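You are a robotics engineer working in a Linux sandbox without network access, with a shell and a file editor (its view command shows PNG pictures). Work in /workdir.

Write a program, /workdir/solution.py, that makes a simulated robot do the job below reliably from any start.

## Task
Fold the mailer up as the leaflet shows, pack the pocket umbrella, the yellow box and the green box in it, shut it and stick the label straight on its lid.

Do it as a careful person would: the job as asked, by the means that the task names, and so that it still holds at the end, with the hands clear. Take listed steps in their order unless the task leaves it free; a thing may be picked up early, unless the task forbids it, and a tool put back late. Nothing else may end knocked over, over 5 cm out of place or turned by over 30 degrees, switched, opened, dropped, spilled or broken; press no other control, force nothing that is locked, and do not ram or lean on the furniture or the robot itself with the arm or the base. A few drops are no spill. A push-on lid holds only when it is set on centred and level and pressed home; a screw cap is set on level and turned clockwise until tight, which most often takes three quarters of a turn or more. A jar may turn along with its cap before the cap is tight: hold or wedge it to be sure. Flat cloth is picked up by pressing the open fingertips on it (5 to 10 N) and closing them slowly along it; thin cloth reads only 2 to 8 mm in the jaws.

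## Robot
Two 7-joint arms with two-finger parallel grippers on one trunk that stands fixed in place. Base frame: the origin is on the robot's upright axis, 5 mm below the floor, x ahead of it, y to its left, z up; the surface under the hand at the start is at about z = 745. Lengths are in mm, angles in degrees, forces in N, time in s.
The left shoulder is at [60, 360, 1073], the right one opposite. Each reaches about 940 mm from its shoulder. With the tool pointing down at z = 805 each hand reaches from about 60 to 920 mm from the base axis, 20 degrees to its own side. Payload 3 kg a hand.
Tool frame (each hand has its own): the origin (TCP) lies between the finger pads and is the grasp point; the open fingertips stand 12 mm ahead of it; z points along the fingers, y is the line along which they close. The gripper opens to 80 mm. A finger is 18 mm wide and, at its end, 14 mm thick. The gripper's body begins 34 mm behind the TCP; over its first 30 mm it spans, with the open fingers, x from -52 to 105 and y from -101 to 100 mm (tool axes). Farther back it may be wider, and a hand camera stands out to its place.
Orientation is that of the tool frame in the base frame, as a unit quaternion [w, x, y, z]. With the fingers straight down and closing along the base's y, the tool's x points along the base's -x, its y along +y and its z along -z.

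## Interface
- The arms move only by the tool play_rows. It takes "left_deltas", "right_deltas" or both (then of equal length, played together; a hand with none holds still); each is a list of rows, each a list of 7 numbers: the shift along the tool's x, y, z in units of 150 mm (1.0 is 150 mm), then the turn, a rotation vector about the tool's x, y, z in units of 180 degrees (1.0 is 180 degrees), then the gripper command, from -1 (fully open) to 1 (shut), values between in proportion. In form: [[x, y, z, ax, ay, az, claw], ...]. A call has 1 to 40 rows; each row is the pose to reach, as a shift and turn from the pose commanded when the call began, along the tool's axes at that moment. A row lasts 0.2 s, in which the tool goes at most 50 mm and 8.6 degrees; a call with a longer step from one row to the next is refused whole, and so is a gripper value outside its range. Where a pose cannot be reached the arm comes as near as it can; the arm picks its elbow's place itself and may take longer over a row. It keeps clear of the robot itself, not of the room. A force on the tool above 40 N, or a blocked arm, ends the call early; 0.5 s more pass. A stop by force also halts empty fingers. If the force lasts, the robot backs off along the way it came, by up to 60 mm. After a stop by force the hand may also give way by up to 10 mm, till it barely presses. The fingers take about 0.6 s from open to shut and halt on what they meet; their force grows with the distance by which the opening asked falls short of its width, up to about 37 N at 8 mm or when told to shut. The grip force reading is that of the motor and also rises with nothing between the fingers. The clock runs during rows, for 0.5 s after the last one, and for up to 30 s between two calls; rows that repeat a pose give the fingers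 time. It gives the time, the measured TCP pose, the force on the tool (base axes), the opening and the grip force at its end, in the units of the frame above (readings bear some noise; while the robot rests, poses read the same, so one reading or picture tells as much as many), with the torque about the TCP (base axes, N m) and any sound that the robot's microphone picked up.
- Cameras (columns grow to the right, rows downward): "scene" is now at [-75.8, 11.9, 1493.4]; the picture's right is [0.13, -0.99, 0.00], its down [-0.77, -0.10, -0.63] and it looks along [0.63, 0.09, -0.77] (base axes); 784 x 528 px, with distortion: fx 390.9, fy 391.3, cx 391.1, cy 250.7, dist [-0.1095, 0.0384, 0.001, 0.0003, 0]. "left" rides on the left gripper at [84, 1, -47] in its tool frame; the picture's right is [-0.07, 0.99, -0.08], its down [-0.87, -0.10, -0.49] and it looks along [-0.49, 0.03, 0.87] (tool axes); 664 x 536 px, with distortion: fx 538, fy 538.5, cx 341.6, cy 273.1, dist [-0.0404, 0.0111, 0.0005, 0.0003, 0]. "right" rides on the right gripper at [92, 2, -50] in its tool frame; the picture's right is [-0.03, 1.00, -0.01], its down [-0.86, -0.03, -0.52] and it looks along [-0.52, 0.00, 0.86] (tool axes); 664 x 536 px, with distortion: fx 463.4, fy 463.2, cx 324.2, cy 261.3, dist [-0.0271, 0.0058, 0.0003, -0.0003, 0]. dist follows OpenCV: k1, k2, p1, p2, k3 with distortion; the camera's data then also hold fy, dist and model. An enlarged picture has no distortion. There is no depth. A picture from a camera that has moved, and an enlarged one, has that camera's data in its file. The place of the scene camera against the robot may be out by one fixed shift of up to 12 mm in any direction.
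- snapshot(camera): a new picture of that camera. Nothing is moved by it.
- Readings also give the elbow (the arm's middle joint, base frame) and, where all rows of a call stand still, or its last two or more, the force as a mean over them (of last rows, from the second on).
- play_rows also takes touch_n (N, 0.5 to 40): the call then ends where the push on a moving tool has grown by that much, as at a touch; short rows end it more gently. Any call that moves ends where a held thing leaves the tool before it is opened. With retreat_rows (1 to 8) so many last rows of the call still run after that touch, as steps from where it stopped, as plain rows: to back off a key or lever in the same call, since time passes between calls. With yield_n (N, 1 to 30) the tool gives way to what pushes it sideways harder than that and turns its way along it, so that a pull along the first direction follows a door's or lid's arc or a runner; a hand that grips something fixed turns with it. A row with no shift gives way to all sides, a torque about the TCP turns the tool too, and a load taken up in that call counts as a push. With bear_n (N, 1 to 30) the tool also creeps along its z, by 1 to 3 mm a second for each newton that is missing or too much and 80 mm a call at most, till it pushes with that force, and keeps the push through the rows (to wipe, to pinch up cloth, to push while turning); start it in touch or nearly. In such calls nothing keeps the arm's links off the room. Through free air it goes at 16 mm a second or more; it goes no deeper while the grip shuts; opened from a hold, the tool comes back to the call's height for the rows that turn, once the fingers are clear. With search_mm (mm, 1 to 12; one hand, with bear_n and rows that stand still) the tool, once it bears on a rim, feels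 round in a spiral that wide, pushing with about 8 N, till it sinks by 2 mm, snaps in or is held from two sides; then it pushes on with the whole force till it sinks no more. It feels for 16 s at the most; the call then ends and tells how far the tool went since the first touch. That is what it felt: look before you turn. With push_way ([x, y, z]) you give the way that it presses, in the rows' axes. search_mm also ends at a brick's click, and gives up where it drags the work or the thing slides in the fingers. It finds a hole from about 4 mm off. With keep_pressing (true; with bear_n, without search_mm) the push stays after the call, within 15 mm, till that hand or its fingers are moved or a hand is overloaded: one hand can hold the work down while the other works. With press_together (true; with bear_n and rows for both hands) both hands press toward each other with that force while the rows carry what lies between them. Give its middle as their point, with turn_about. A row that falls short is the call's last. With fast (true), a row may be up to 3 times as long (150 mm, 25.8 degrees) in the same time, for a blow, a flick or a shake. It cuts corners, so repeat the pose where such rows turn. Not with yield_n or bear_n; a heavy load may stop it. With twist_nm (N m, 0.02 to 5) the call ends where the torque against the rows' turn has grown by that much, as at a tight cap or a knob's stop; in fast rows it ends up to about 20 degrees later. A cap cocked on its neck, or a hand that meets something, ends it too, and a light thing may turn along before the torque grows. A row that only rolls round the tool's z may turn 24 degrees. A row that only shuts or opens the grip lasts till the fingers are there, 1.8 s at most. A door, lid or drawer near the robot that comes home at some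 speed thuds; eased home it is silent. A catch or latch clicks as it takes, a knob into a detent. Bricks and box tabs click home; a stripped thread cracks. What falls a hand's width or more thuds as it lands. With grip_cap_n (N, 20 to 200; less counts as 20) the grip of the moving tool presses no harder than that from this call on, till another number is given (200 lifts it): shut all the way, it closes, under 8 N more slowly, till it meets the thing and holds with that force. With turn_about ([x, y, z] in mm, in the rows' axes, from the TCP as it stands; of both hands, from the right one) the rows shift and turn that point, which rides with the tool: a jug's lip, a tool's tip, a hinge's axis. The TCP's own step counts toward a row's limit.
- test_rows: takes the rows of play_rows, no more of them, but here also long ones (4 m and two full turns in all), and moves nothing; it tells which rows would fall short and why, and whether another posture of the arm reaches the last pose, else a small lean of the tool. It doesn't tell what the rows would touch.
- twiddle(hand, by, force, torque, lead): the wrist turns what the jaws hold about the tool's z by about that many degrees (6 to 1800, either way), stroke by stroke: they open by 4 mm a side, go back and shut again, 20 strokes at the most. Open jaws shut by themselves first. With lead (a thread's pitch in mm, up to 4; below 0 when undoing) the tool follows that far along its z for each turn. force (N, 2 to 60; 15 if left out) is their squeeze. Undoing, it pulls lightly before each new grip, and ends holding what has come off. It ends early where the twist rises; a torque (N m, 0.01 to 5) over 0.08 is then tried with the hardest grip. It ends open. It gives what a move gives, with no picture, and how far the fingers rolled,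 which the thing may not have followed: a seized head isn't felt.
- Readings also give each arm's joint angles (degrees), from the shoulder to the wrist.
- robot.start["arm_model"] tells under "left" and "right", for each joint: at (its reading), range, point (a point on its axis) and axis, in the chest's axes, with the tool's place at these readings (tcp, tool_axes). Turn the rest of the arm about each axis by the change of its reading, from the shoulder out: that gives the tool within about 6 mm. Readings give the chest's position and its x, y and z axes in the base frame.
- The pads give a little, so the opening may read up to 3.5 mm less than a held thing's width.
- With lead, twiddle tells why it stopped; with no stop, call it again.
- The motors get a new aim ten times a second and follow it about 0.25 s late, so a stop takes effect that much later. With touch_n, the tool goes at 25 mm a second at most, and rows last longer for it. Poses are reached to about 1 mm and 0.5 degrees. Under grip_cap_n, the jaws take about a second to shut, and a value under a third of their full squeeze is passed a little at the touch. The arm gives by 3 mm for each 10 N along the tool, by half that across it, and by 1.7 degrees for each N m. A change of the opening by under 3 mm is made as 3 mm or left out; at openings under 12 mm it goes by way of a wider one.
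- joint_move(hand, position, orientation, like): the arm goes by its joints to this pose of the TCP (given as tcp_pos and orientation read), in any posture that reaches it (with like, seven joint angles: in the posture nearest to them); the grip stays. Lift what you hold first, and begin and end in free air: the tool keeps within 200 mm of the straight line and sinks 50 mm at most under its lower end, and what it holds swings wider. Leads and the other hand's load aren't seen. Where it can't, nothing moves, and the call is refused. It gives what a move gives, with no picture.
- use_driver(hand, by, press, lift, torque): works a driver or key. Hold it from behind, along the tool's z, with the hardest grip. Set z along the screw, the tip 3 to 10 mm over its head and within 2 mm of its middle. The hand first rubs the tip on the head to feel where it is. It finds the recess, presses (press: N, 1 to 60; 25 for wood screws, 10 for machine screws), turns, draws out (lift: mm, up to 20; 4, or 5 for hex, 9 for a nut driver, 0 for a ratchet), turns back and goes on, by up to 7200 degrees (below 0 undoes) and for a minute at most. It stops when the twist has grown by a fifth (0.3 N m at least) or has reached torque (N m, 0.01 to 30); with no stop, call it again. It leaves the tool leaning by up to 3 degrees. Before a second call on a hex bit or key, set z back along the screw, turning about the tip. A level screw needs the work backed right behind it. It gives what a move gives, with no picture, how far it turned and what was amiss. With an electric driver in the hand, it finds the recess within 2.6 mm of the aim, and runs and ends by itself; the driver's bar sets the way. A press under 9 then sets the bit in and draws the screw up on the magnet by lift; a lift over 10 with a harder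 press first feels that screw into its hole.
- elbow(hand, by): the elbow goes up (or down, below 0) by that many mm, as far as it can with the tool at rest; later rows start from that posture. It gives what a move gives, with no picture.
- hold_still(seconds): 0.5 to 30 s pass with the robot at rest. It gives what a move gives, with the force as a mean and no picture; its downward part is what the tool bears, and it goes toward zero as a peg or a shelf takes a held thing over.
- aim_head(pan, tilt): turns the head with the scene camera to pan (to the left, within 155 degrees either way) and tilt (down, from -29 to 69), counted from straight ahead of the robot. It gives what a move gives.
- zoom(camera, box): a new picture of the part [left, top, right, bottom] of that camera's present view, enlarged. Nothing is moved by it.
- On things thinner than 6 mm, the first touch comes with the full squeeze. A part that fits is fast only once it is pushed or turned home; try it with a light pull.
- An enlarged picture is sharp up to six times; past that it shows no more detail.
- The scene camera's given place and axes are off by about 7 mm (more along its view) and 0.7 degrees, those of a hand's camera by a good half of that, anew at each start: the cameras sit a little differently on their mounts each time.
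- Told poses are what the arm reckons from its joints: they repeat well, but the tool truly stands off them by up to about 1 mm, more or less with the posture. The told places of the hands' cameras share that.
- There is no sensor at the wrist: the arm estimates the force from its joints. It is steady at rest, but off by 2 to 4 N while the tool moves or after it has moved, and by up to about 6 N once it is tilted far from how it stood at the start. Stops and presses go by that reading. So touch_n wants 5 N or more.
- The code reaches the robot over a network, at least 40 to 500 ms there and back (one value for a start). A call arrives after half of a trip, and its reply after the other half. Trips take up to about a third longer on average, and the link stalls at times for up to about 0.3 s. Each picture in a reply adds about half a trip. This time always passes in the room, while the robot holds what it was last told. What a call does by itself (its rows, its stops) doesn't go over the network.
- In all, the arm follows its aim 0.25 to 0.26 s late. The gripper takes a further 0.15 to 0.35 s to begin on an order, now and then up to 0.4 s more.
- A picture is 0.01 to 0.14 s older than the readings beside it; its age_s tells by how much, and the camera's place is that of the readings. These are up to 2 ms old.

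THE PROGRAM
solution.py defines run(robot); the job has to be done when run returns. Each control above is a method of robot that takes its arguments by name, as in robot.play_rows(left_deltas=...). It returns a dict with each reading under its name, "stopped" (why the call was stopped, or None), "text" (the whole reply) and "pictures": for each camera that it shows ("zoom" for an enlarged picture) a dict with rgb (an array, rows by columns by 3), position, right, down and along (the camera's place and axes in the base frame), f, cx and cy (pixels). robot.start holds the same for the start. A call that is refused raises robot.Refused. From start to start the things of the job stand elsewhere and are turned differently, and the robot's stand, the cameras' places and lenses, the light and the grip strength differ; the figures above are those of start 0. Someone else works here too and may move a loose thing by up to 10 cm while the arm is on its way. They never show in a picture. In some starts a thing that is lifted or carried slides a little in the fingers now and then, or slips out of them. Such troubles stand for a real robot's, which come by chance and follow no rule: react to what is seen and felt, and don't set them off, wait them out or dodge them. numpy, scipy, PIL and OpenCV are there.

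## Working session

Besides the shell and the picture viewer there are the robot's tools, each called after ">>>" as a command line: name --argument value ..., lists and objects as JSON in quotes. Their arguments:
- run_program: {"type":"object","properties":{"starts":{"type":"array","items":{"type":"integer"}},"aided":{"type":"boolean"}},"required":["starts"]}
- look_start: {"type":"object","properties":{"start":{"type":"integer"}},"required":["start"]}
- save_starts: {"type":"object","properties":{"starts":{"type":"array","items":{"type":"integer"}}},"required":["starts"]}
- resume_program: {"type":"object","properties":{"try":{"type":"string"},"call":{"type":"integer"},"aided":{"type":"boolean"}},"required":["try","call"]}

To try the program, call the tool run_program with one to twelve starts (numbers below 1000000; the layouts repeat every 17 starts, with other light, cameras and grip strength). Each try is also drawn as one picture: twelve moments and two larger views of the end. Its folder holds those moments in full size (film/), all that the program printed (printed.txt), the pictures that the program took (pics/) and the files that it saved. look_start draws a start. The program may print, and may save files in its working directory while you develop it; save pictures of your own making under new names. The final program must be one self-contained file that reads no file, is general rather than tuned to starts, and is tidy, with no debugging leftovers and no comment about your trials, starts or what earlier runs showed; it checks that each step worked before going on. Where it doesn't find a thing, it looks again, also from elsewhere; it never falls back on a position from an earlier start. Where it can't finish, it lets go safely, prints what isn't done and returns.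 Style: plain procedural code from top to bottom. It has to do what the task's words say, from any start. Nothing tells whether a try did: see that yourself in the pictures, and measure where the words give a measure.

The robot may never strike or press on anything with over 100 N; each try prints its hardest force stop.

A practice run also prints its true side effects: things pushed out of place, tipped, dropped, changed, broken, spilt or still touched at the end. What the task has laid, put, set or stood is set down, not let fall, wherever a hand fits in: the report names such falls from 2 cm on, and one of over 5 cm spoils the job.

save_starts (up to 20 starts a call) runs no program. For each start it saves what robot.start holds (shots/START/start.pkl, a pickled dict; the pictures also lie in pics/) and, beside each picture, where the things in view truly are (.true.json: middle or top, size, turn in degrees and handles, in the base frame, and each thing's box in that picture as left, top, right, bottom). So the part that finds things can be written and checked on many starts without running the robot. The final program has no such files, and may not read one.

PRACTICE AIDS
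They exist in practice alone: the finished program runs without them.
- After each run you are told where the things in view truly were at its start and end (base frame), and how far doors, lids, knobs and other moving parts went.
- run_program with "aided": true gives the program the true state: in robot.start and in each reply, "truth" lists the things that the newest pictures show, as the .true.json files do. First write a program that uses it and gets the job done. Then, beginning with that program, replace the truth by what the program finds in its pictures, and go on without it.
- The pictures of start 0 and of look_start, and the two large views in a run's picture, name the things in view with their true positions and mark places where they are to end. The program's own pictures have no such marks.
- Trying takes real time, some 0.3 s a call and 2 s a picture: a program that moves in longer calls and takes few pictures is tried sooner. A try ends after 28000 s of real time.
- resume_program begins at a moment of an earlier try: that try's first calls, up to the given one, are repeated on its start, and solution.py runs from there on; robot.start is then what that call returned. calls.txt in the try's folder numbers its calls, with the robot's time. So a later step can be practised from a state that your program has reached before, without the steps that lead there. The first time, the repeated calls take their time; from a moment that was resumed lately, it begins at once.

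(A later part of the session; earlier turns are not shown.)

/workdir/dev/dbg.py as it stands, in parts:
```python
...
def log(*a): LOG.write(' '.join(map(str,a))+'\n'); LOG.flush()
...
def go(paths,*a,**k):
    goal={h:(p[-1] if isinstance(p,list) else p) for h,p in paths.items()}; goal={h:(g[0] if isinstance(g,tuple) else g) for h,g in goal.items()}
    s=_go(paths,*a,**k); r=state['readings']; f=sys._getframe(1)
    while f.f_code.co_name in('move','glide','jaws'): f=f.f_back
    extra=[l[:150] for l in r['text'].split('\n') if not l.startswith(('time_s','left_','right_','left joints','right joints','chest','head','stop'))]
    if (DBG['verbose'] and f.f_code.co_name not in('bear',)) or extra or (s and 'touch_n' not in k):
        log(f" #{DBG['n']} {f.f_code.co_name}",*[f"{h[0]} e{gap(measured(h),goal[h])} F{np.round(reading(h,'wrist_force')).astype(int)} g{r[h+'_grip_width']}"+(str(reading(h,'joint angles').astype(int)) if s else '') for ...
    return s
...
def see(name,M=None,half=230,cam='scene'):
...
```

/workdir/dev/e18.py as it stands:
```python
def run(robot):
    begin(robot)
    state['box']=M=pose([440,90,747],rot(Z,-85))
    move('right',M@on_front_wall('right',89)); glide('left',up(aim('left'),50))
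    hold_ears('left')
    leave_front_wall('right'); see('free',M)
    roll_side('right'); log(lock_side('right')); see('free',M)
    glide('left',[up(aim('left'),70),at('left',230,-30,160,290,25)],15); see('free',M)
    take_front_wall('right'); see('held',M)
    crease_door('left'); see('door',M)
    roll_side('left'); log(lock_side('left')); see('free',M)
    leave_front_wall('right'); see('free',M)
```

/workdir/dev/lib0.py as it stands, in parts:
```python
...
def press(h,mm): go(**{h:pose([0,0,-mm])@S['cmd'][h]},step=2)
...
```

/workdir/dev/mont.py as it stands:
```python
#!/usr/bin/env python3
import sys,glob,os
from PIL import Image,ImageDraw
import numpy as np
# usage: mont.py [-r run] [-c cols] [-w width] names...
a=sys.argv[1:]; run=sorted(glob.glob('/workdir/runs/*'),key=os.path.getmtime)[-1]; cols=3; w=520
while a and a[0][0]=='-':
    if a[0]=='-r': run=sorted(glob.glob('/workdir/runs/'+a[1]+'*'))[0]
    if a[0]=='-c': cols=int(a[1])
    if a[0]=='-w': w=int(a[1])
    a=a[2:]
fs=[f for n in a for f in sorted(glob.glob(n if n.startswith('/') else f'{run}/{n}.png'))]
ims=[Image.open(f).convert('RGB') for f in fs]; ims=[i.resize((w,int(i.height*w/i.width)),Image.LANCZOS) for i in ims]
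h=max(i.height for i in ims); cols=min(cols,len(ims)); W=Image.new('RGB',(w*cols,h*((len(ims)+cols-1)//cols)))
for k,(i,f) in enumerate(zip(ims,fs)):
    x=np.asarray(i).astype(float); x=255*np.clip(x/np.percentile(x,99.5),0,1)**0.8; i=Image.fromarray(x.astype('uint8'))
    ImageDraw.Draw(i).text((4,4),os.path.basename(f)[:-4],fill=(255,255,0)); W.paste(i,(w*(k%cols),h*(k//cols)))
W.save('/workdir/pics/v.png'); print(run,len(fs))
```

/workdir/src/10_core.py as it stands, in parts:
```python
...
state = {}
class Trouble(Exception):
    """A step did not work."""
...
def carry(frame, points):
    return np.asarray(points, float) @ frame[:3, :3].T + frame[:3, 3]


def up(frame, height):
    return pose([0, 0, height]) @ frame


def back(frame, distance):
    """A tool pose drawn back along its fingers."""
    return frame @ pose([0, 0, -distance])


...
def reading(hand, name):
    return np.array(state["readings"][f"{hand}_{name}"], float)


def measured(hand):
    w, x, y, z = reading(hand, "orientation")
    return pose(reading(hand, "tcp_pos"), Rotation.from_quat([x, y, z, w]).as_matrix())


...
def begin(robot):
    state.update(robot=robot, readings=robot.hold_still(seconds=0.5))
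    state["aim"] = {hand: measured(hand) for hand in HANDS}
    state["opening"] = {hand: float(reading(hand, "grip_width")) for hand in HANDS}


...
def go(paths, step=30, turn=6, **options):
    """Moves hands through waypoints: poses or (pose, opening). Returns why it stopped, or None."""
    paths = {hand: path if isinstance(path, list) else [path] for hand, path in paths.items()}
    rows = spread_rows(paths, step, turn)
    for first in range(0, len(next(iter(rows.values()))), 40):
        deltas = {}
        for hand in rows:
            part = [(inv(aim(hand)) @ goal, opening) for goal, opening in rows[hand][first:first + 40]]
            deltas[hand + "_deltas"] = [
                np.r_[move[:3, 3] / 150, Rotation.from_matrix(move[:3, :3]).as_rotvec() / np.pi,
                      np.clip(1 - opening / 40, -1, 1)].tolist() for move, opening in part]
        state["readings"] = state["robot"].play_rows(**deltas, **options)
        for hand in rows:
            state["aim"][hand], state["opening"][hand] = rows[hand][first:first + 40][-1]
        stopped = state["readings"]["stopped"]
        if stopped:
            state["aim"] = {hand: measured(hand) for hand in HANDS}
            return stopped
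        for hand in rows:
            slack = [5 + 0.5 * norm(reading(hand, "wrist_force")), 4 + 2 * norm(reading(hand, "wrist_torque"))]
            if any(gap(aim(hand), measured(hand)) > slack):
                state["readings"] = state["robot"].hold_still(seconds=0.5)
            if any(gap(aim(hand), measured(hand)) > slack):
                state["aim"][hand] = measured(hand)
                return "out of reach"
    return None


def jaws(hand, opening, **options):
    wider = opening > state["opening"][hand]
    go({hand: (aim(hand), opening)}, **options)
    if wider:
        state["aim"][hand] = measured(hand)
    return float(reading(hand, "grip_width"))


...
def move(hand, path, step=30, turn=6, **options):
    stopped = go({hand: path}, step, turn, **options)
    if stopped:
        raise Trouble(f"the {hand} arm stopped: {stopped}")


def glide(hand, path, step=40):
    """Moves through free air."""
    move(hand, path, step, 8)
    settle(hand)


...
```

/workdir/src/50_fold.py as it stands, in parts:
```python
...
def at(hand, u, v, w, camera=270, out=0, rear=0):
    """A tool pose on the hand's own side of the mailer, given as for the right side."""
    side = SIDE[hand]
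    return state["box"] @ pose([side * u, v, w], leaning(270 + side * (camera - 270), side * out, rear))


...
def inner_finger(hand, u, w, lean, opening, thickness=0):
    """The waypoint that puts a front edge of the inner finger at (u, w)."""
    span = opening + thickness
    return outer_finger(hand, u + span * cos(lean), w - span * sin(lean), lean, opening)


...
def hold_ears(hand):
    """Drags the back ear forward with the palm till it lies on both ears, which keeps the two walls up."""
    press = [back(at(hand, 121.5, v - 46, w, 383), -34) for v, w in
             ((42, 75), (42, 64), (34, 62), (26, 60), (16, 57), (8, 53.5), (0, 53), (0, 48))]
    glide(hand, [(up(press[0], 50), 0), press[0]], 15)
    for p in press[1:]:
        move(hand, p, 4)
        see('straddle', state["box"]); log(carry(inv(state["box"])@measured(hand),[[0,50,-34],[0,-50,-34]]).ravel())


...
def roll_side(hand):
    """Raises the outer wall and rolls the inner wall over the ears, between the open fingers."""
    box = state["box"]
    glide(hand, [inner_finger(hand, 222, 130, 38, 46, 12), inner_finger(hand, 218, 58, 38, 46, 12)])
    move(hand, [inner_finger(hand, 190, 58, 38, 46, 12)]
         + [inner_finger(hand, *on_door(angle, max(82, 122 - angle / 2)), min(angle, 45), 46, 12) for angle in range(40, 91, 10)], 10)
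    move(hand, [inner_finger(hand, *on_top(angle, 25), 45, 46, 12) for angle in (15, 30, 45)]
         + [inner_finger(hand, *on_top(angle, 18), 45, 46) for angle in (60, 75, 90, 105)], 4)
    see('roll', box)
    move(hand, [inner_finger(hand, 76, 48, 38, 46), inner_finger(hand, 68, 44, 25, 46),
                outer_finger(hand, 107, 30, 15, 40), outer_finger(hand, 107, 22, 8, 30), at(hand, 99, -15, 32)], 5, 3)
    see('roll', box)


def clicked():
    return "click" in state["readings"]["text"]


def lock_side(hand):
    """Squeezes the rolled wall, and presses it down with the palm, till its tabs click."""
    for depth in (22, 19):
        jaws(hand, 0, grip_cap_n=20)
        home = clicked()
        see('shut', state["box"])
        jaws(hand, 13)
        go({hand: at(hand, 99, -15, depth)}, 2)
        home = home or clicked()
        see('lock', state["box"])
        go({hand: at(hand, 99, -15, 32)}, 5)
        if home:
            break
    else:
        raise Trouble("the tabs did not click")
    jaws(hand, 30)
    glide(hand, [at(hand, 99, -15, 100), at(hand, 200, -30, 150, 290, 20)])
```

View /workdir/pics/v.png

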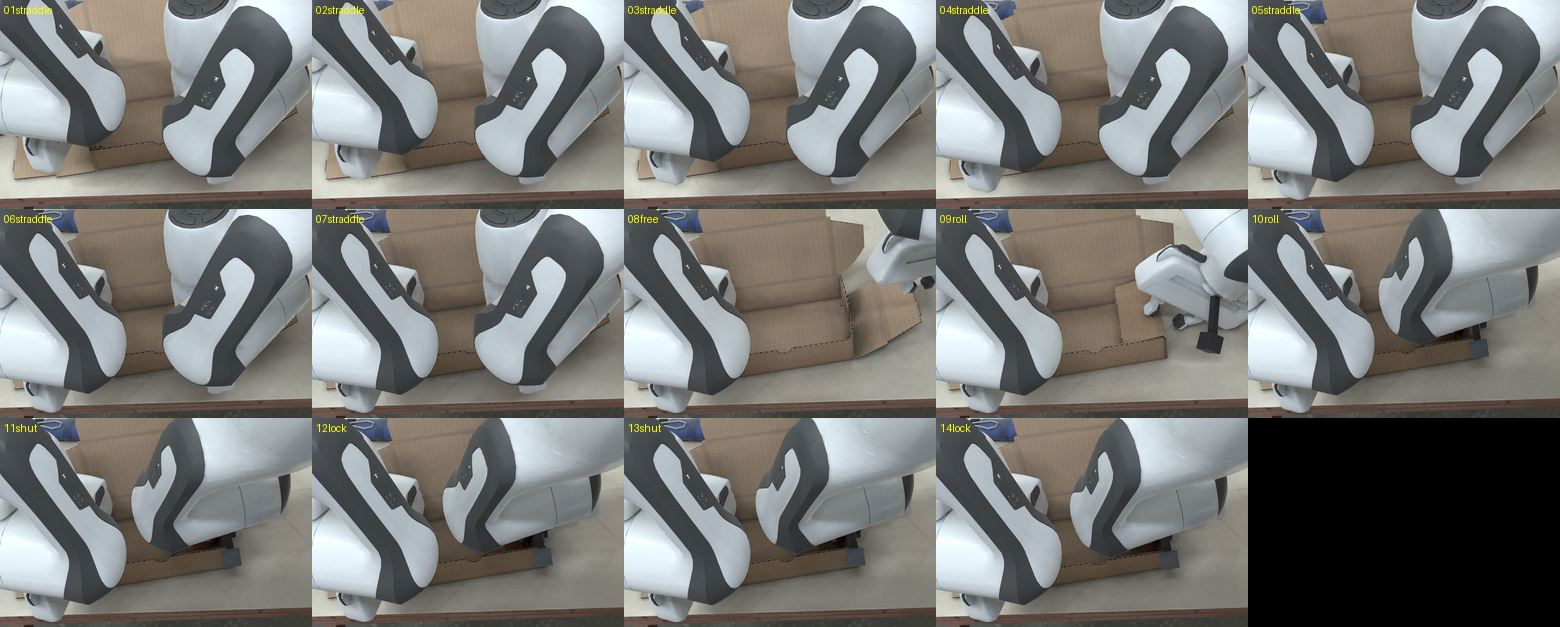

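```bash
cd /workdir
python3 - <<'EOF'
s=open('src/50_fold.py').read()
s=s.replace('''    for p in press[1:]:
        move(hand, p, 4)
        see('straddle', state["box"]); log(carry(inv(state["box"])@measured(hand),[[0,50,-34],[0,-50,-34]]).ravel())
''','''    move(hand, press, 4)
''').replace("(42, 75), (42, 64), (34, 62), (26, 60), (16, 57), (8, 53.5), (0, 53), (0, 48)","(45, 75), (45, 63), (36, 61), (28, 59), (18, 56), (10, 53), (0, 52), (0, 47)")
s=s.replace("for angle in (60, 75, 90, 105)]","for angle in (60, 72)]")
s=s.replace("inner_finger(hand, 76, 48, 38, 46), inner_finger(hand, 68, 44, 25, 46)","inner_finger(hand, 71, 68, 40, 46), inner_finger(hand, 65, 55, 27, 46)")
i=s.index('def lock_side')
s=s[:i]+'''def lock_side(hand):
    """Squeezes the rolled wall, and presses it down with the palm, till its tabs click."""
    for depth in (19, 17):
        jaws(hand, 13, grip_cap_n=20)
        see('loose', state["box"])
        go({hand: at(hand, 99, -15, 25)}, 2)
        see('press', state["box"])
        jaws(hand, 0)
        home = clicked()
        see('shut', state["box"])
        go({hand: at(hand, 99, -15, depth)}, 2)
        home = home or clicked()
        see('lock', state["box"])
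        go({hand: measured(hand)}, 3)
        jaws(hand, 13)
        go({hand: at(hand, 99, -15, 21)}, 2)
        home = home or clicked()
        see('lock', state["box"])
        go({hand: at(hand, 99, -15, 30)}, 5)
        if home:
            break
    else:
        raise Trouble("the tabs did not click")
    jaws(hand, 30)
    glide(hand, [at(hand, 99, -15, 100), at(hand, 200, -30, 150, 290, 20)])
'''
open('src/50_fold.py','w').write(s)
EOF
sed -i "s/on_front_wall('right',89)/on_front_wall('right',88)/" dev/e18.py
dev/mk e18
```

```text
(no output)
```

>>> resume_program --try "035_start14" --call 65 --aided true

```text
start 14: the program ran to its end; ended at 172 s after 15 calls; force stops 1, the hardest at 45 N; side effects: um box left front ear is still touched; um box right roll is still touched; um box right inner is still touched; um box left side is still touched; picture: runs/050_start14/film.png
truly, at the start (base frame, mm): mailer middle [429.0, -67.0, 748.0], turned -90.0 degrees; pocket umbrella middle [711.0, 260.0, 760.0], turned 83.0 degrees; mailer inside top [433.0, -67.0, 750.0], turned -90.0 degrees; yellow box middle [376.0, -401.0, 758.0], turned 104.0 degrees; green box middle [483.0, 343.0, 759.0], turned 50.0 degrees; label middle [503.0, -400.0, 822.0], turned -118.0 degrees; mailer right back ear middle [519.0, -194.0, 748.0], turned to 0.0 degrees (shut 90.0, open 0.0); label feeder middle [537.0, -418.0, 784.0], turned -118.0 degrees; mailer right inner wall middle [430.0, -264.0, 748.0], turned to 0.0 degrees (shut 90.0, open 0.0); mailer right wall top middle [430.0, -232.0, 748.0], turned to 0.0 degrees (shut 90.0, open 0.0); mailer right lid wing middle [610.0, -180.0, 748.0], turned to 0.0 degrees (shut 90.0,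 open 0.0); mailer right outer wall middle [430.0, -200.0, 748.0], turned to 0.0 degrees (shut 90.0, open 0.0); mailer back wall middle [520.0, -67.0, 748.0], turned to -0.0 degrees (shut 90.0, open 0.0); mailer right front ear middle [340.0, -195.0, 748.0], turned to -0.0 degrees (shut 90.0, open 0.0); mailer lid middle [609.0, -66.0, 748.0], turned to -0.0 degrees (shut 90.0, open 0.0); mailer left back ear middle [518.0, 60.0, 748.0], turned to 0.0 degrees (shut 90.0, open 0.0)
truly, at the end (base frame, mm): mailer middle [445.0, 102.0, 748.0], turned -84.0 degrees; pocket umbrella middle [711.0, 260.0, 760.0], turned 83.0 degrees; mailer inside top [449.0, 103.0, 750.0], turned -84.0 degrees; yellow box middle [376.0, -401.0, 758.0], turned 104.0 degrees; label middle [504.0, -401.0, 822.0], turned -118.0 degrees; mailer right wall top middle [452.0, 30.0, 801.0], turned to 40.7 degrees (shut 90.0, open 0.0); mailer left front ear middle [375.0, 187.0, 786.0], turned to 107.3 degrees (shut 90.0, open 0.0); mailer right outer wall middle [454.0, 13.0, 774.0], turned to 118.2 degrees (shut 90.0, open 0.0); mailer right inner wall middle [449.0, 60.0, 810.0], turned to 4.8 degrees (shut 90.0, open 0.0); mailer left outer wall middle [431.0, 234.0, 748.0], turned to 0.0 degrees (shut 90.0, open 0.0); mailer right front ear middle [384.0, 19.0, 778.0], turned to 149.0 degrees (shut 90.0, open 0.0); mailer left wall top middle [428.0, 266.0, 748.0], turned to 0.8 degrees (shut 90.0, open 0.0); mailer right back ear middle [522.0, 33.0, 779.0], turned to 147.0 degrees (shut 90.0, open 0.0); mailer left inner wall middle [425.0, 298.0, 749.0], turned to 0.0 degrees (shut 90.0, open 0.0); mailer left back ear middle [495.0, 211.0, 787.0], turned to 83.6 degrees (shut 90.0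, open 0.0); mailer front wall middle [365.0, 94.0, 770.0], turned to 48.1 degrees (shut 90.0, open 0.0)
truly, parts that move: mailer right back ear turns from 90 (shut) to 0 (open) degrees: 0 at the start, 0 to 147.6 on the way, 147 at the end; mailer right inner wall turns from 90 (shut) to 0 (open) degrees: 0 at the start, 0 to 4.8 on the way, 4.8 at the end; mailer right wall top turns from 90 (shut) to 0 (open) degrees: 0 at the start, 0 to 40.7 on the way, 40.7 at the end; mailer right lid wing turns from 90 (shut) to 0 (open) degrees: 0 at the start, 0 to 0.2 on the way, 0.2 at the end; mailer right outer wall turns from 90 (shut) to 0 (open) degrees: 0 at the start, 0 to 118.2 on the way, 118.2 at the end; mailer back wall turns from 90 (shut) to 0 (open) degrees: -0 at the start, -0 to 51.3 on the way, 51.3 at the end; mailer right front ear turns from 90 (shut) to 0 (open) degrees: -0 at the start, -0 to 150 on the way, 149 at the end; mailer lid turns from 90 (shut) to 0 (open) degrees: -0 at the start, -0 to -0 on the way, -0 at the end
```

```bash
cd /workdir && dev/lg && python3 dev/mont.py -c 4 -w 390 '*free' '*held' '*door' '*roll'
```

```text
/workdir/runs/050_start14
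 #2 run r e[0.5 0.2] F[ 1 -1  0] g2.8  
 #3 run l e[0.1 0.2] F[ 0  2 -2] g35.8  
 #4 hold_ears l e[0.4 0.1] F[0 0 0] g0.0  
 #5 hold_ears l e[7.4 1.4] F[ 2  1 14] g0.0  
 #6 leave_front_wall r e[0.1 0.1] F[ 1  0 -1] g2.8  
 #7 leave_front_wall r e[0.2 0.1] F[ 1  0 -1] g23.8  
 #8 leave_front_wall r e[0.5 0.3] F[ 0 -2 -1] g23.8  
#10 pic 01free f=65.1 beL=85.1 feL=99.3 feR=83.8 [([442.0, 91.0, 748.0], -83.0, 0)]
 #11 roll_side r e[0.4 0.2] F[-2 -4 -1] g45.7  
 #12 roll_side r e[0.1 0.3] F[ 0 -5 -2] g45.6  
 #13 roll_side r e[1.1 0.2] F[-1 -5  1] g45.8  
#14 pic 02roll f=52.8 beL=83.6 feL=105.4 beR=113.7 feR=108.6 H3R=4.4 H1R=101.4 H2R=7.2 [([443.0, 100.0, 748.0], -84.0, 0)]
 #15 roll_side r e[35. 15.] F[0 0 4] g36.6[ 64  24 -17 133  55  21  -7] stopped in row 16 (right hand): the force on the tool passed its limit at 45 N ( 
EXC Trouble('the right arm stopped: stopped in row 16 (right hand): the force on the tool passed its limit at 45 N (the readings are from after the stop); the commanded pose is now the measured one') [('run', 450), ('roll_side', 344), ('move', 192)]
/workdir/runs/050_start14 2
```

View /workdir/pics/v.png

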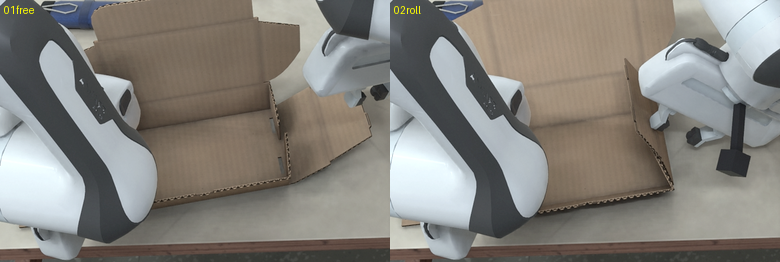

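```bash
cd /workdir && python3 - <<'EOF'
s=open('src/50_fold.py').read()
i=s.index("    press = [back(at(hand, 121.5"); j=s.index("    glide(hand, [(up(press[0], 50)")
s=s[:i]+'''    press = [back(at(hand, 126, v - 58.5, w, 382, -0.37 * lean, 0.93 * lean), -34) for v, w, lean in
             ((43, 77, 0), (43, 64, 0.6), (35, 62, 0.6), (27, 60, 0.6), (17, 57, 0.6), (9, 54, 0.6), (0, 53, 0.6), (0, 48, 1.6))]
'''+s[j:]
s=s.replace('''    move(hand, press, 4)
''','''    move(hand, press, 4)
    see('straddle', state["box"]); log(carry(inv(state["box"])@measured(hand),[[0,63,-34],[0,-37,-34]]).ravel())
''')
open('src/50_fold.py','w').write(s)
EOF
dev/mk e18
```

```text
(no output)
```

>>> resume_program --try "035_start14" --call 65 --aided true

```text
start 14: the program ran to its end; ended at 288 s after 91 calls; force stops 0; side effects: um box front is still touched; picture: runs/051_start14/film.png
truly, at the start (base frame, mm): mailer middle [429.0, -67.0, 748.0], turned -90.0 degrees; pocket umbrella middle [711.0, 260.0, 760.0], turned 83.0 degrees; mailer inside top [433.0, -67.0, 750.0], turned -90.0 degrees; yellow box middle [376.0, -401.0, 758.0], turned 104.0 degrees; green box middle [483.0, 343.0, 759.0], turned 50.0 degrees; label middle [503.0, -400.0, 822.0], turned -118.0 degrees; mailer right back ear middle [519.0, -194.0, 748.0], turned to 0.0 degrees (shut 90.0, open 0.0); label feeder middle [537.0, -418.0, 784.0], turned -118.0 degrees; mailer right inner wall middle [430.0, -264.0, 748.0], turned to 0.0 degrees (shut 90.0, open 0.0); mailer right wall top middle [430.0, -232.0, 748.0], turned to 0.0 degrees (shut 90.0, open 0.0); mailer right lid wing middle [610.0, -180.0, 748.0], turned to 0.0 degrees (shut 90.0, open 0.0); mailer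 right outer wall middle [430.0, -200.0, 748.0], turned to 0.0 degrees (shut 90.0, open 0.0); mailer back wall middle [520.0, -67.0, 748.0], turned to -0.0 degrees (shut 90.0, open 0.0); mailer right front ear middle [340.0, -195.0, 748.0], turned to -0.0 degrees (shut 90.0, open 0.0); mailer lid middle [609.0, -66.0, 748.0], turned to -0.0 degrees (shut 90.0, open 0.0); mailer left back ear middle [518.0, 60.0, 748.0], turned to 0.0 degrees (shut 90.0, open 0.0)
truly, at the end (base frame, mm): mailer middle [439.0, 89.0, 748.0], turned -85.0 degrees; mailer inside top [443.0, 89.0, 750.0], turned -85.0 degrees; yellow box middle [376.0, -401.0, 758.0], turned 104.0 degrees; green box middle [485.0, 358.0, 759.0], turned 44.0 degrees; mailer left outer wall middle [430.0, 192.0, 778.0], turned to 89.5 degrees (shut 90.0, open 0.0); mailer left inner wall middle [431.0, 185.0, 778.0], turned to 89.4 degrees (shut 90.0, open 0.0); mailer left front ear middle [395.0, 185.0, 777.0], turned to 89.5 degrees (shut 90.0, open 0.0); mailer left wall top middle [430.0, 189.0, 806.0], turned to 89.8 degrees (shut 90.0, open 0.0); mailer right front ear middle [414.0, -14.0, 777.0], turned to 89.5 degrees (shut 90.0, open 0.0); mailer left back ear middle [465.0, 192.0, 777.0], turned to 89.5 degrees (shut 90.0, open 0.0); mailer right wall top middle [448.0, -11.0, 807.0], turned to 89.3 degrees (shut 90.0, open 0.0); mailer right outer wall middle [449.0, -14.0, 778.0], turned to 89.5 degrees (shut 90.0, open 0.0); mailer front wall middle [377.0, 83.0, 777.0], turned to 88.4 degrees (shut 90.0, open 0.0); mailer left lid wing middle [492.0, 208.0, 868.0], turned to 0.2 degrees (shut 90.0, open 0.0); mailer back wall middle [501.0, 95.0, 778.0], turned to 89.3 degrees (shut 90.0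, open 0.0); mailer lid middle [502.0, 95.0, 867.0], turned to -0.3 degrees (shut 90.0, open 0.0)
truly, parts that move: mailer right back ear turns from 90 (shut) to 0 (open) degrees: 0 at the start, 0 to 93.9 on the way, 93.9 at the end; mailer right inner wall turns from 90 (shut) to 0 (open) degrees: 0 at the start, 0 to 103.3 on the way, 90 at the end; mailer right wall top turns from 90 (shut) to 0 (open) degrees: 0 at the start, 0 to 98.6 on the way, 89.3 at the end; mailer right lid wing turns from 90 (shut) to 0 (open) degrees: 0 at the start, 0 to 0.2 on the way, 0.2 at the end; mailer right outer wall turns from 90 (shut) to 0 (open) degrees: 0 at the start, 0 to 90.7 on the way, 89.5 at the end; mailer back wall turns from 90 (shut) to 0 (open) degrees: -0 at the start, -0 to 89.3 on the way, 89.3 at the end; mailer right front ear turns from 90 (shut) to 0 (open) degrees: -0 at the start, -0 to 94.9 on the way, 89.5 at the end; mailer lid turns from 90 (shut) to 0 (open) degrees: -0 at the start, -0.5 to -0 on the way, -0.3 at the end
```

```bash
cd /workdir && dev/lg && python3 dev/mont.py -c 4 -w 390 '*free' '*held' '*door' '*roll'
```

```text
/workdir/runs/051_start14
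 #2 run r e[0.5 0.2] F[ 1 -1  0] g2.8  
 #3 run l e[0.5 0.2] F[ 1  1 -2] g35.8  
 #4 hold_ears l e[0.6 0.1] F[ 0 -1 -1] g0.0  
 #5 hold_ears l e[8.7 1.9] F[ 4  2 18] g0.0  
#7 pic 01straddle b=85.7 f=87.9 beL=86.5 feL=85.8 feR=83.9 H1R=31.4 [([439.0, 92.0, 748.0], -84.0, 0)]
[-101.4    3.    55.8 -138.2  -90.    55.3]
 #8 leave_front_wall r e[0.2 0. ] F[ 0  0 -2] g2.8  
 #9 leave_front_wall r e[0.3 0.2] F[ 1  0 -1] g23.8  
 #10 leave_front_wall r e[0.5 0.3] F[ 0 -3 -1] g23.8  
#11 pic 02free f=87.9 beL=86.5 feL=85.8 feR=83.9 H1R=31.4 [([438.0, 92.0, 748.0], -84.0, 0)]
 #12 roll_side r e[0.2 0.3] F[-2 -3 -1] g45.7  
 #13 roll_side r e[0.4 0.2] F[-2 -4 -2] g45.6  
 #14 roll_side r e[3.6 0.3] F[  0 -10   3] g45.4  
#15 pic 03roll f=87.8 beL=88.0 feL=87.1 feR=94.9 H3R=8.2 H1R=90.7 H2R=50.2 [([439.0, 93.0, 748.0], -84.0, 0)]
 #16 roll_side r e[5.9 0.7] F[-2  6  7] g30.4  
#17 pic 04roll b=85.9 f=87.8 beL=88.4 feL=87.3 feR=89.6 H3R=60.3 H1R=89.9 H2R=98.6 [([439.0, 93.0, 748.0], -84.0, 0)]
 #18 lock_side r e[5.  0.9] F[0 5 5] g20.5  
#19 pic 05loose b=85.7 f=87.8 beL=86.7 feL=83.7 feR=89.5 H3R=70.2 H1R=88.9 H2R=92.3 [([439.0, 90.0, 748.0], -84.0, 0)]
 #20 lock_side r e[11.1  0.9] F[-4  1 24] g20.3  
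#21 pic 06press b=85.7 f=87.8 beL=86.7 feL=83.7 feR=89.5 H3R=71.2 H1R=88.9 H2R=91.6 [([439.0, 90.0, 748.0], -84.0, 0)]
 #22 lock_side r e[11.1  1. ] F[-5  0 24] g20.2  
#23 pic 07shut b=85.8 f=87.8 beL=86.6 feL=83.7 feR=89.5 H3R=71.9 H1R=88.9 H2R=91.1 [([439.0, 90.0, 748.0], -84.0, 0)]
 #24 lock_side r e[14.4  1.2] F[-5 -1 31] g20.8  
#25 pic 08lock b=85.8 f=87.8 beL=86.6 feL=83.6 feR=89.5 H3R=73.1 H1R=89.0 H2R=90.2 [([439.0, 90.0, 748.0], -84.0, 0)]
 #26 lock_side r e[0.5 0.4] F[-1 -4  0] g18.8  
 #27 lock_side r e[0.4 0.4] F[-1 -4  0] g18.7  
 #28 lock_side r e[12.1  0.5] F[-3 -1 25] g18.0  
#29 pic 09lock b=85.8 f=87.8 beL=86.5 feL=83.5 feR=90.0 H3R=89.6 H1R=90.4 H2R=77.7 [([440.0, 90.0, 748.0], -84.0, 0)]
 #30 lock_side r e[3.2 0.6] F[2 1 3] g15.0  
 #31 lock_side r e[3.2 0.6] F[2 1 3] g14.9  
#32 pic 10loose b=85.7 f=87.9 beL=86.4 feL=83.5 feR=89.6 H3R=98.8 H1R=89.9 H2R=72.8 [([439.0, 90.0, 748.0], -84.0, 0)]
 #33 lock_side r e[6.6 0.2] F[ 0 -2 13] g14.5  
#34 pic 11press b=85.7 f=87.9 beL=86.4 feL=83.5 feR=89.8 H3R=101.4 H1R=90.2 H2R=71.1 [([439.0, 90.0, 748.0], -84.0, 0)]
 #35 lock_side r e[4.4 0.5] F[ 0 -5 11] g9.5  
#36 pic 12shut b=85.6 f=87.7 beL=86.3 feL=83.8 feR=89.8 H3R=103.3 H1R=90.3 H2R=77.0 [([439.0, 90.0, 748.0], -84.0, 0)]
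 #37 lock_side r e[10.6  0.4] F[-2 -9 27] g9.6  ['heard: click, click']
#38 pic 13lock b=85.8 f=87.8 beL=86.2 feL=83.7 feR=89.8 H3R=99.2 H1R=90.3 H2R=81.2 [([439.0, 90.0, 748.0], -84.0, 0)]
 #39 lock_side r e[0.1 0.1] F[ 1 -1 -1] g9.6  
 #40 lock_side r e[0.6 0.3] F[ 0 -2  1] g14.6  
 #41 lock_side r e[5.6 0.4] F[ 0 -2 13] g14.6  
#42 pic 14lock b=86.9 f=88.5 beL=85.9 feL=83.6 feR=89.8 H3R=90.1 H1R=90.3 H2R=89.3 [([439.0, 90.0, 748.0], -84.0, 0)]
 #43 lock_side r e[0.9 0.4] F[ 1 -1 -2] g14.6  
 #44 lock_side r e[0.8 0.4] F[ 1 -2 -2] g29.6  
 #45 lock_side r e[0.8 0.4] F[ 0 -1 -2] g29.6  
None
#46 pic 15free f=88.5 beL=86.0 feL=83.6 feR=89.5 H1R=89.5 H2R=89.3 [([439.0, 90.0, 748.0], -84.0, 0)]
 #47 run l e[0.4 0.3] F[ 0 -1 -2] g0.0  
#48 pic 16free feL=83.1 feR=89.5 H3R=90.0 H1R=89.5 H2R=89.3 [([439.0, 90.0, 748.0], -84.0, 0)]
 #49 take_front_wall r e[1.1 0.6] F[ 1 -2 -1] g23.6  
 #50 take_front_wall r e[0.9 0.1] F[ 0  0 -1] g23.6  
 #51 take_front_wall r e[1.1 0.1] F[ 0  0 -1] g2.9  
#52 pic 17held b=88.1 f=88.3 feR=89.5 H3R=90.0 H1R=89.5 H2R=89.3 [([440.0, 89.0, 748.0], -85.0, 0)]
 #53 crease_door l e[0.7 0.1] F[ 1  0 -2] g79.8  
 #54 crease_door r e[0.4 0.3] F[-1  0 -2] g2.9  
 #55 crease_door l e[0.8 0.1] F[ 1 -1  0] g79.8  
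 #56 crease_door r e[1.  0.6] F[-1 -2 -2] g2.9  
 #57 crease_door l e[1.4 0.3] F[ 1  2 -1] g79.9  
 #58 crease_door l e[0.9 0.2] F[ 3 -1 -1] g79.8  
#59 pic 18door f=88.3 beL=85.9 feL=85.0 H1L=33.2 feR=89.5 H3R=90.0 H1R=89.5 H2R=89.3 [([441.0, 90.0, 749.0], -85.0, 0)]
 #60 roll_side l e[0.3 0.3] F[ 2 -1  0] g45.8  
 #61 roll_side l e[0.4 0.5] F[ 1  1 -1] g45.7  
 #62 roll_side l e[2.8 0.3] F[1 6 3] g45.6  
#63 pic 19roll f=88.3 beL=90.7 feL=90.2 H3L=8.0 H1L=90.5 H2L=52.4 feR=89.5 H3R=90.0 H1R=89.5 H2R=89.3 [([441.0, 87.0, 748.0], -86.0, 0)]
 #64 roll_side l e[3.1 0.2] F[ 2 -4  4] g30.1  
#65 pic 20roll f=88.0 beL=89.8 feL=89.8 H3L=58.7 H1L=90.3 H2L=99.4 feR=89.5 H3R=90.0 H1R=89.5 H2R=89.3 [([440.0, 91.0, 748.0], -85.0, 0)]
 #66 lock_side l e[3.2 0.4] F[ 0 -5  2] g21.7  
#67 pic 21loose f=87.9 beL=89.5 feL=89.5 H3L=67.3 H1L=89.0 H2L=94.3 feR=89.5 H3R=90.0 H1R=89.5 H2R=89.3 [([440.0, 92.0, 748.0], -85.0, 0)]
 #68 lock_side l e[9.4 0.7] F[-5 -1 23] g20.9  
#69 pic 22press f=87.8 beL=89.5 feL=89.5 H3L=71.0 H1L=88.9 H2L=91.8 feR=89.5 H3R=90.0 H1R=89.5 H2R=89.3 [([440.0, 91.0, 748.0], -85.0, 0)]
 #70 lock_side l e[9.4 0.5] F[-6 -1 23] g20.6  
#71 pic 23shut f=87.7 beL=89.5 feL=89.5 H3L=73.5 H1L=89.5 H2L=89.5 feR=89.5 H3R=90.0 H1R=89.5 H2R=89.3 [([440.0, 91.0, 748.0], -85.0, 0)]
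 #72 lock_side l e[12.7  0.7] F[-7 -2 32] g21.1  
#73 pic 24lock f=87.7 beL=89.5 feL=89.5 H3L=74.6 H1L=89.5 H2L=88.6 feR=89.5 H3R=90.0 H1R=89.5 H2R=89.3 [([440.0, 91.0, 748.0], -85.0, 0)]
 #74 lock_side l e[0.7 0.6] F[1 2 0] g18.1  
 #75 lock_side l e[0.6 0.3] F[1 2 2] g15.7  
 #76 lock_side l e[7.5 0.5] F[ 0  3 24] g14.9  
#77 pic 25lock f=87.8 beL=89.6 feL=89.6 H3L=100.6 H1L=89.9 H2L=71.9 feR=89.5 H3R=90.0 H1R=89.5 H2R=89.3 [([440.0, 90.0, 748.0], -85.0, 0)]
 #78 lock_side l e[1.1 0.5] F[ 0 -1 -1] g13.3[ 42  17 -12 154  21   9  15] stopped in row 3 (left hand): the held thing left the tool; the commanded pose i 
 #79 lock_side l e[0.2 0.1] F[ 0 -1 -1] g13.3  
#80 pic 26loose f=87.8 beL=89.5 feL=89.5 H3L=101.3 H1L=89.6 H2L=77.8 feR=89.5 H3R=90.0 H1R=89.5 H2R=89.3 [([440.0, 89.0, 748.0], -85.0, 0)]
 #81 lock_side l e[2.6 0.5] F[-1 -1  7] g13.3  ['heard: click, click']
#82 pic 27press f=88.1 beL=89.5 feL=89.5 H3L=98.4 H1L=89.6 H2L=80.8 feR=89.5 H3R=90.0 H1R=89.5 H2R=89.3 [([440.0, 89.0, 748.0], -85.0, 0)]
 #83 lock_side l e[2.5 0.4] F[0 2 7] g9.4  
#84 pic 28shut f=88.2 beL=89.6 feL=89.6 H3L=98.7 H1L=90.0 H2L=81.7 feR=89.5 H3R=90.0 H1R=89.5 H2R=89.3 [([440.0, 89.0, 748.0], -85.0, 0)]
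 #85 lock_side l e[10.3  0.5] F[-3  5 30] g9.4  
#86 pic 29lock f=88.2 beL=89.8 feL=89.8 H3L=98.6 H1L=90.3 H2L=81.8 feR=89.5 H3R=90.0 H1R=89.5 H2R=89.3 [([440.0, 88.0, 748.0], -85.0, 0)]
 #87 lock_side l e[0.2 0.1] F[1 2 1] g9.4  
 #88 lock_side l e[0.1 0. ] F[1 0 1] g13.4  
 #89 lock_side l e[5.5 0.5] F[-2 -2 15] g13.4  
#90 pic 30lock f=88.3 beL=89.5 feL=89.5 H3L=89.5 H1L=89.5 H2L=89.8 feR=89.5 H3R=90.0 H1R=89.5 H2R=89.3 [([439.0, 89.0, 748.0], -85.0, 0)]
 #91 lock_side l e[0.6 0. ] F[ 0  0 -1] g13.4  
EXC Trouble('the tabs did not click') [('run', 455), ('lock_side', 376)]
/workdir/runs/051_start14 9
```

View /workdir/pics/v.png

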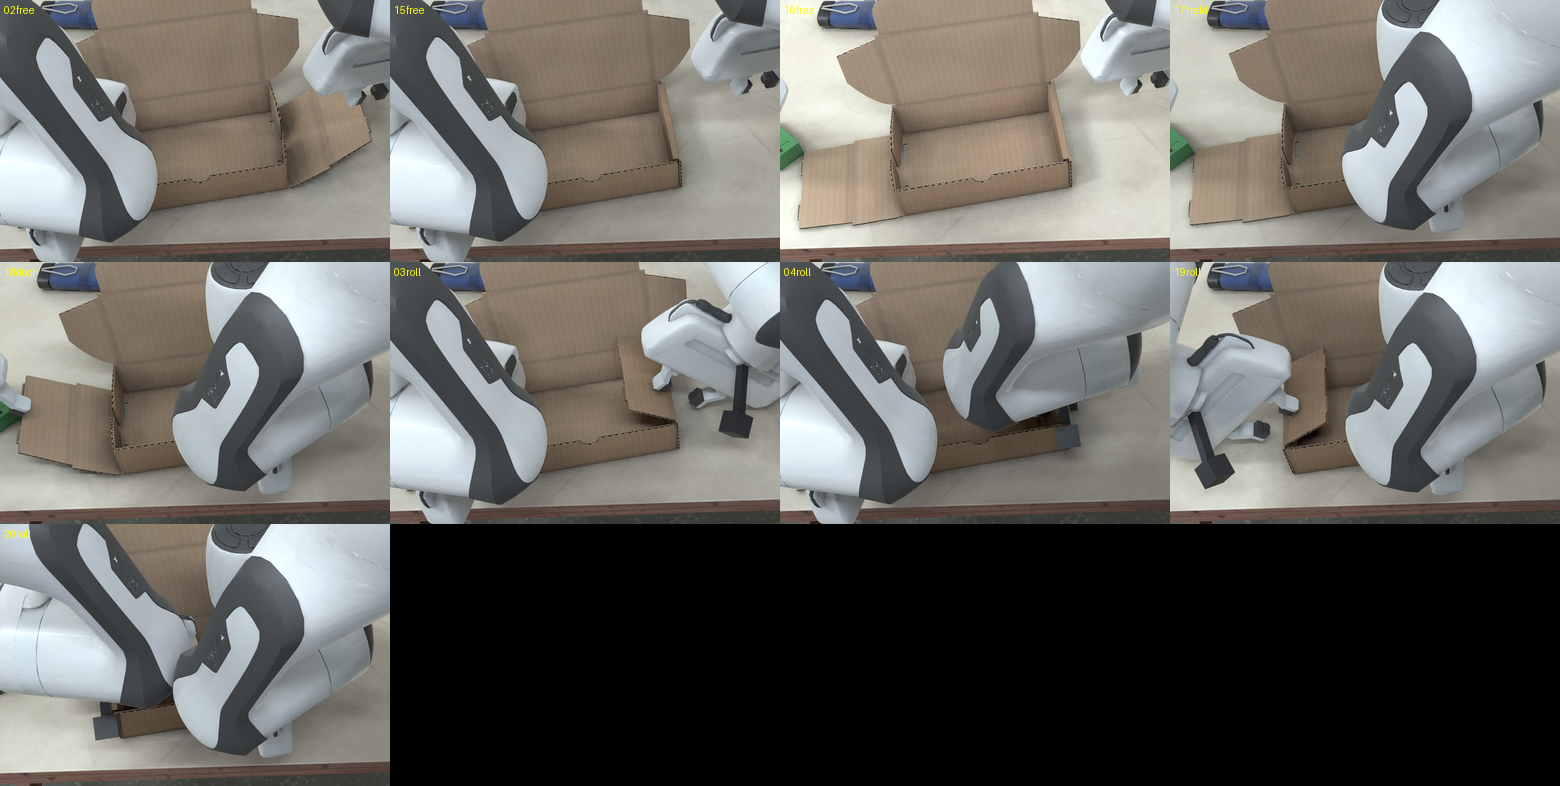

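```bash
cd /workdir
python3 - <<'EOF'
s=open('src/50_fold.py').read()
s=s.replace("((43, 77, 0), (43, 64, 0.6), (35, 62, 0.6), (27, 60, 0.6), (17, 57, 0.6), (9, 54, 0.6), (0, 53, 0.6), (0, 48, 1.6))","((43, 77, 0), (43, 65, 1.5), (35, 63, 1.5), (27, 61, 1.5), (17, 58, 1.5), (9, 55, 1.7), (-1, 54, 1.8), (-1, 49.5, 2.5))")
i=s.index("    move(hand, [inner_finger(hand, 71, 68"); 
s=s[:i]+'''    move(hand, [inner_finger(hand, 71, 68, 40, 46), inner_finger(hand, 60, 52, 25, 52), inner_finger(hand, 60, 34, 10, 48),
                inner_finger(hand, 68, 22, -3, 40)], 5, 3)
    see('roll', box)
    move(hand, [inner_finger(hand, 80, 23, 1, 27), inner_finger(hand, 85, 23, 2, 27)], 3, 2)
    see('roll', box)


def lock_side(hand):
    """Squeezes the rolled wall, and presses it down with the palm, till its tabs click."""
    clicks = state["clicks"]
    for attempt in range(2):
        jaws(hand, 0, grip_cap_n=20)
        see('shut', state["box"])
        for lean in (5, -3, 6, -4, 7, -4):
            if reading(hand, "grip_width") < 11:
                break
            go({hand: at(hand, 99.5, -15, 33, 270, lean)}, 2, 2)
            see('rock', state["box"])
        go({hand: [at(hand, 99.5, -15, 30), at(hand, 99.5, -15, 19)]}, 2, 2)
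        see('lock', state["box"])
        go({hand: at(hand, 99.5, -15, 28)}, 3)
        jaws(hand, 14)
        go({hand: at(hand, 99.5, -15, 17)}, 2)
        see('lock', state["box"])
        go({hand: at(hand, 99.5, -15, 30)}, 5)
        if state["clicks"] > clicks:
            break
    else:
        raise Trouble("the tabs did not click")
    jaws(hand, 30)
    glide(hand, [at(hand, 99, -15, 100), at(hand, 200, -30, 150, 290, 20)])
'''
open('src/50_fold.py','w').write(s)
s=open('src/10_core.py').read()
s=s.replace('''        for hand in rows:
            state["aim"][hand], state["opening"]''','''        state["clicks"] += state["readings"]["text"].count("click")
        for hand in rows:
            state["aim"][hand], state["opening"]''').replace("state.update(robot=robot, readings","state.update(robot=robot, clicks=0, readings")
open('src/10_core.py','w').write(s)
EOF
sed -i "s/on_front_wall('right',88)/on_front_wall('right',88.5)/" dev/e18.py
dev/mk e18
```

```text
(no output)
```

>>> resume_program --try "035_start14" --call 65 --aided true

```text
start 14: the program ran to its end; ended at 282 s after 82 calls; force stops 0; side effects: none; picture: runs/052_start14/film.png
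truly, at the start (base frame, mm): mailer middle [429.0, -67.0, 748.0], turned -90.0 degrees; pocket umbrella middle [711.0, 260.0, 760.0], turned 83.0 degrees; mailer inside top [433.0, -67.0, 750.0], turned -90.0 degrees; yellow box middle [376.0, -401.0, 758.0], turned 104.0 degrees; green box middle [483.0, 343.0, 759.0], turned 50.0 degrees; label middle [503.0, -400.0, 822.0], turned -118.0 degrees; mailer right back ear middle [519.0, -194.0, 748.0], turned to 0.0 degrees (shut 90.0, open 0.0); label feeder middle [537.0, -418.0, 784.0], turned -118.0 degrees; mailer right inner wall middle [430.0, -264.0, 748.0], turned to 0.0 degrees (shut 90.0, open 0.0); mailer right wall top middle [430.0, -232.0, 748.0], turned to 0.0 degrees (shut 90.0, open 0.0); mailer right lid wing middle [610.0, -180.0, 748.0], turned to 0.0 degrees (shut 90.0, open 0.0); mailer right outer wall middle [430.0, -200.0, 748.0], turned to 0.0 degrees (shut 90.0, open 0.0); mailer back wall middle [520.0, -67.0, 748.0], turned to -0.0 degrees (shut 90.0, open 0.0); mailer right front ear middle [340.0, -195.0, 748.0], turned to -0.0 degrees (shut 90.0, open 0.0); mailer lid middle [609.0, -66.0, 748.0], turned to -0.0 degrees (shut 90.0, open 0.0); mailer left back ear middle [518.0, 60.0, 748.0], turned to 0.0 degrees (shut 90.0, open 0.0)
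truly, at the end (base frame, mm): mailer middle [440.0, 90.0, 748.0], turned -85.0 degrees; pocket umbrella middle [711.0, 260.0, 760.0], turned 83.0 degrees; mailer inside top [444.0, 90.0, 750.0], turned -85.0 degrees; yellow box middle [376.0, -401.0, 758.0], turned 104.0 degrees; green box middle [484.0, 358.0, 759.0], turned 43.0 degrees; label middle [504.0, -401.0, 822.0], turned -118.0 degrees; mailer left lid wing middle [493.0, 208.0, 868.0], turned to 0.2 degrees (shut 90.0, open 0.0); mailer right wall top middle [449.0, -10.0, 806.0], turned to 89.4 degrees (shut 90.0, open 0.0); mailer right lid wing middle [513.0, -18.0, 868.0], turned to 0.2 degrees (shut 90.0, open 0.0); mailer left wall top middle [431.0, 190.0, 806.0], turned to 90.0 degrees (shut 90.0, open 0.0); mailer right front ear middle [414.0, -13.0, 776.0], turned to 89.5 degrees (shut 90.0, open 0.0); mailer right outer wall middle [449.0, -13.0, 777.0], turned to 89.5 degrees (shut 90.0, open 0.0); mailer right inner wall middle [448.0, -6.0, 778.0], turned to 89.9 degrees (shut 90.0, open 0.0); mailer left outer wall middle [431.0, 193.0, 777.0], turned to 89.5 degrees (shut 90.0, open 0.0); mailer left front ear middle [396.0, 186.0, 776.0], turned to 89.5 degrees (shut 90.0, open 0.0); mailer left inner wall middle [431.0, 186.0, 778.0], turned to 89.3 degrees (shut 90.0, open 0.0)
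truly, parts that move: mailer right back ear turns from 90 (shut) to 0 (open) degrees: 0 at the start, 0 to 90.7 on the way, 90.7 at the end; mailer right inner wall turns from 90 (shut) to 0 (open) degrees: 0 at the start, 0 to 107 on the way, 89.9 at the end; mailer right wall top turns from 90 (shut) to 0 (open) degrees: 0 at the start, 0 to 99.2 on the way, 89.4 at the end; mailer right lid wing turns from 90 (shut) to 0 (open) degrees: 0 at the start, 0 to 0.2 on the way, 0.2 at the end; mailer right outer wall turns from 90 (shut) to 0 (open) degrees: 0 at the start, 0 to 90.5 on the way, 89.5 at the end; mailer back wall turns from 90 (shut) to 0 (open) degrees: -0 at the start, -0 to 89.3 on the way, 89.3 at the end; mailer right front ear turns from 90 (shut) to 0 (open) degrees: -0 at the start, -0 to 90.2 on the way, 89.5 at the end; mailer lid turns from 90 (shut) to 0 (open) degrees: -0 at the start, -0.4 to -0 on the way, -0.4 at the end
```

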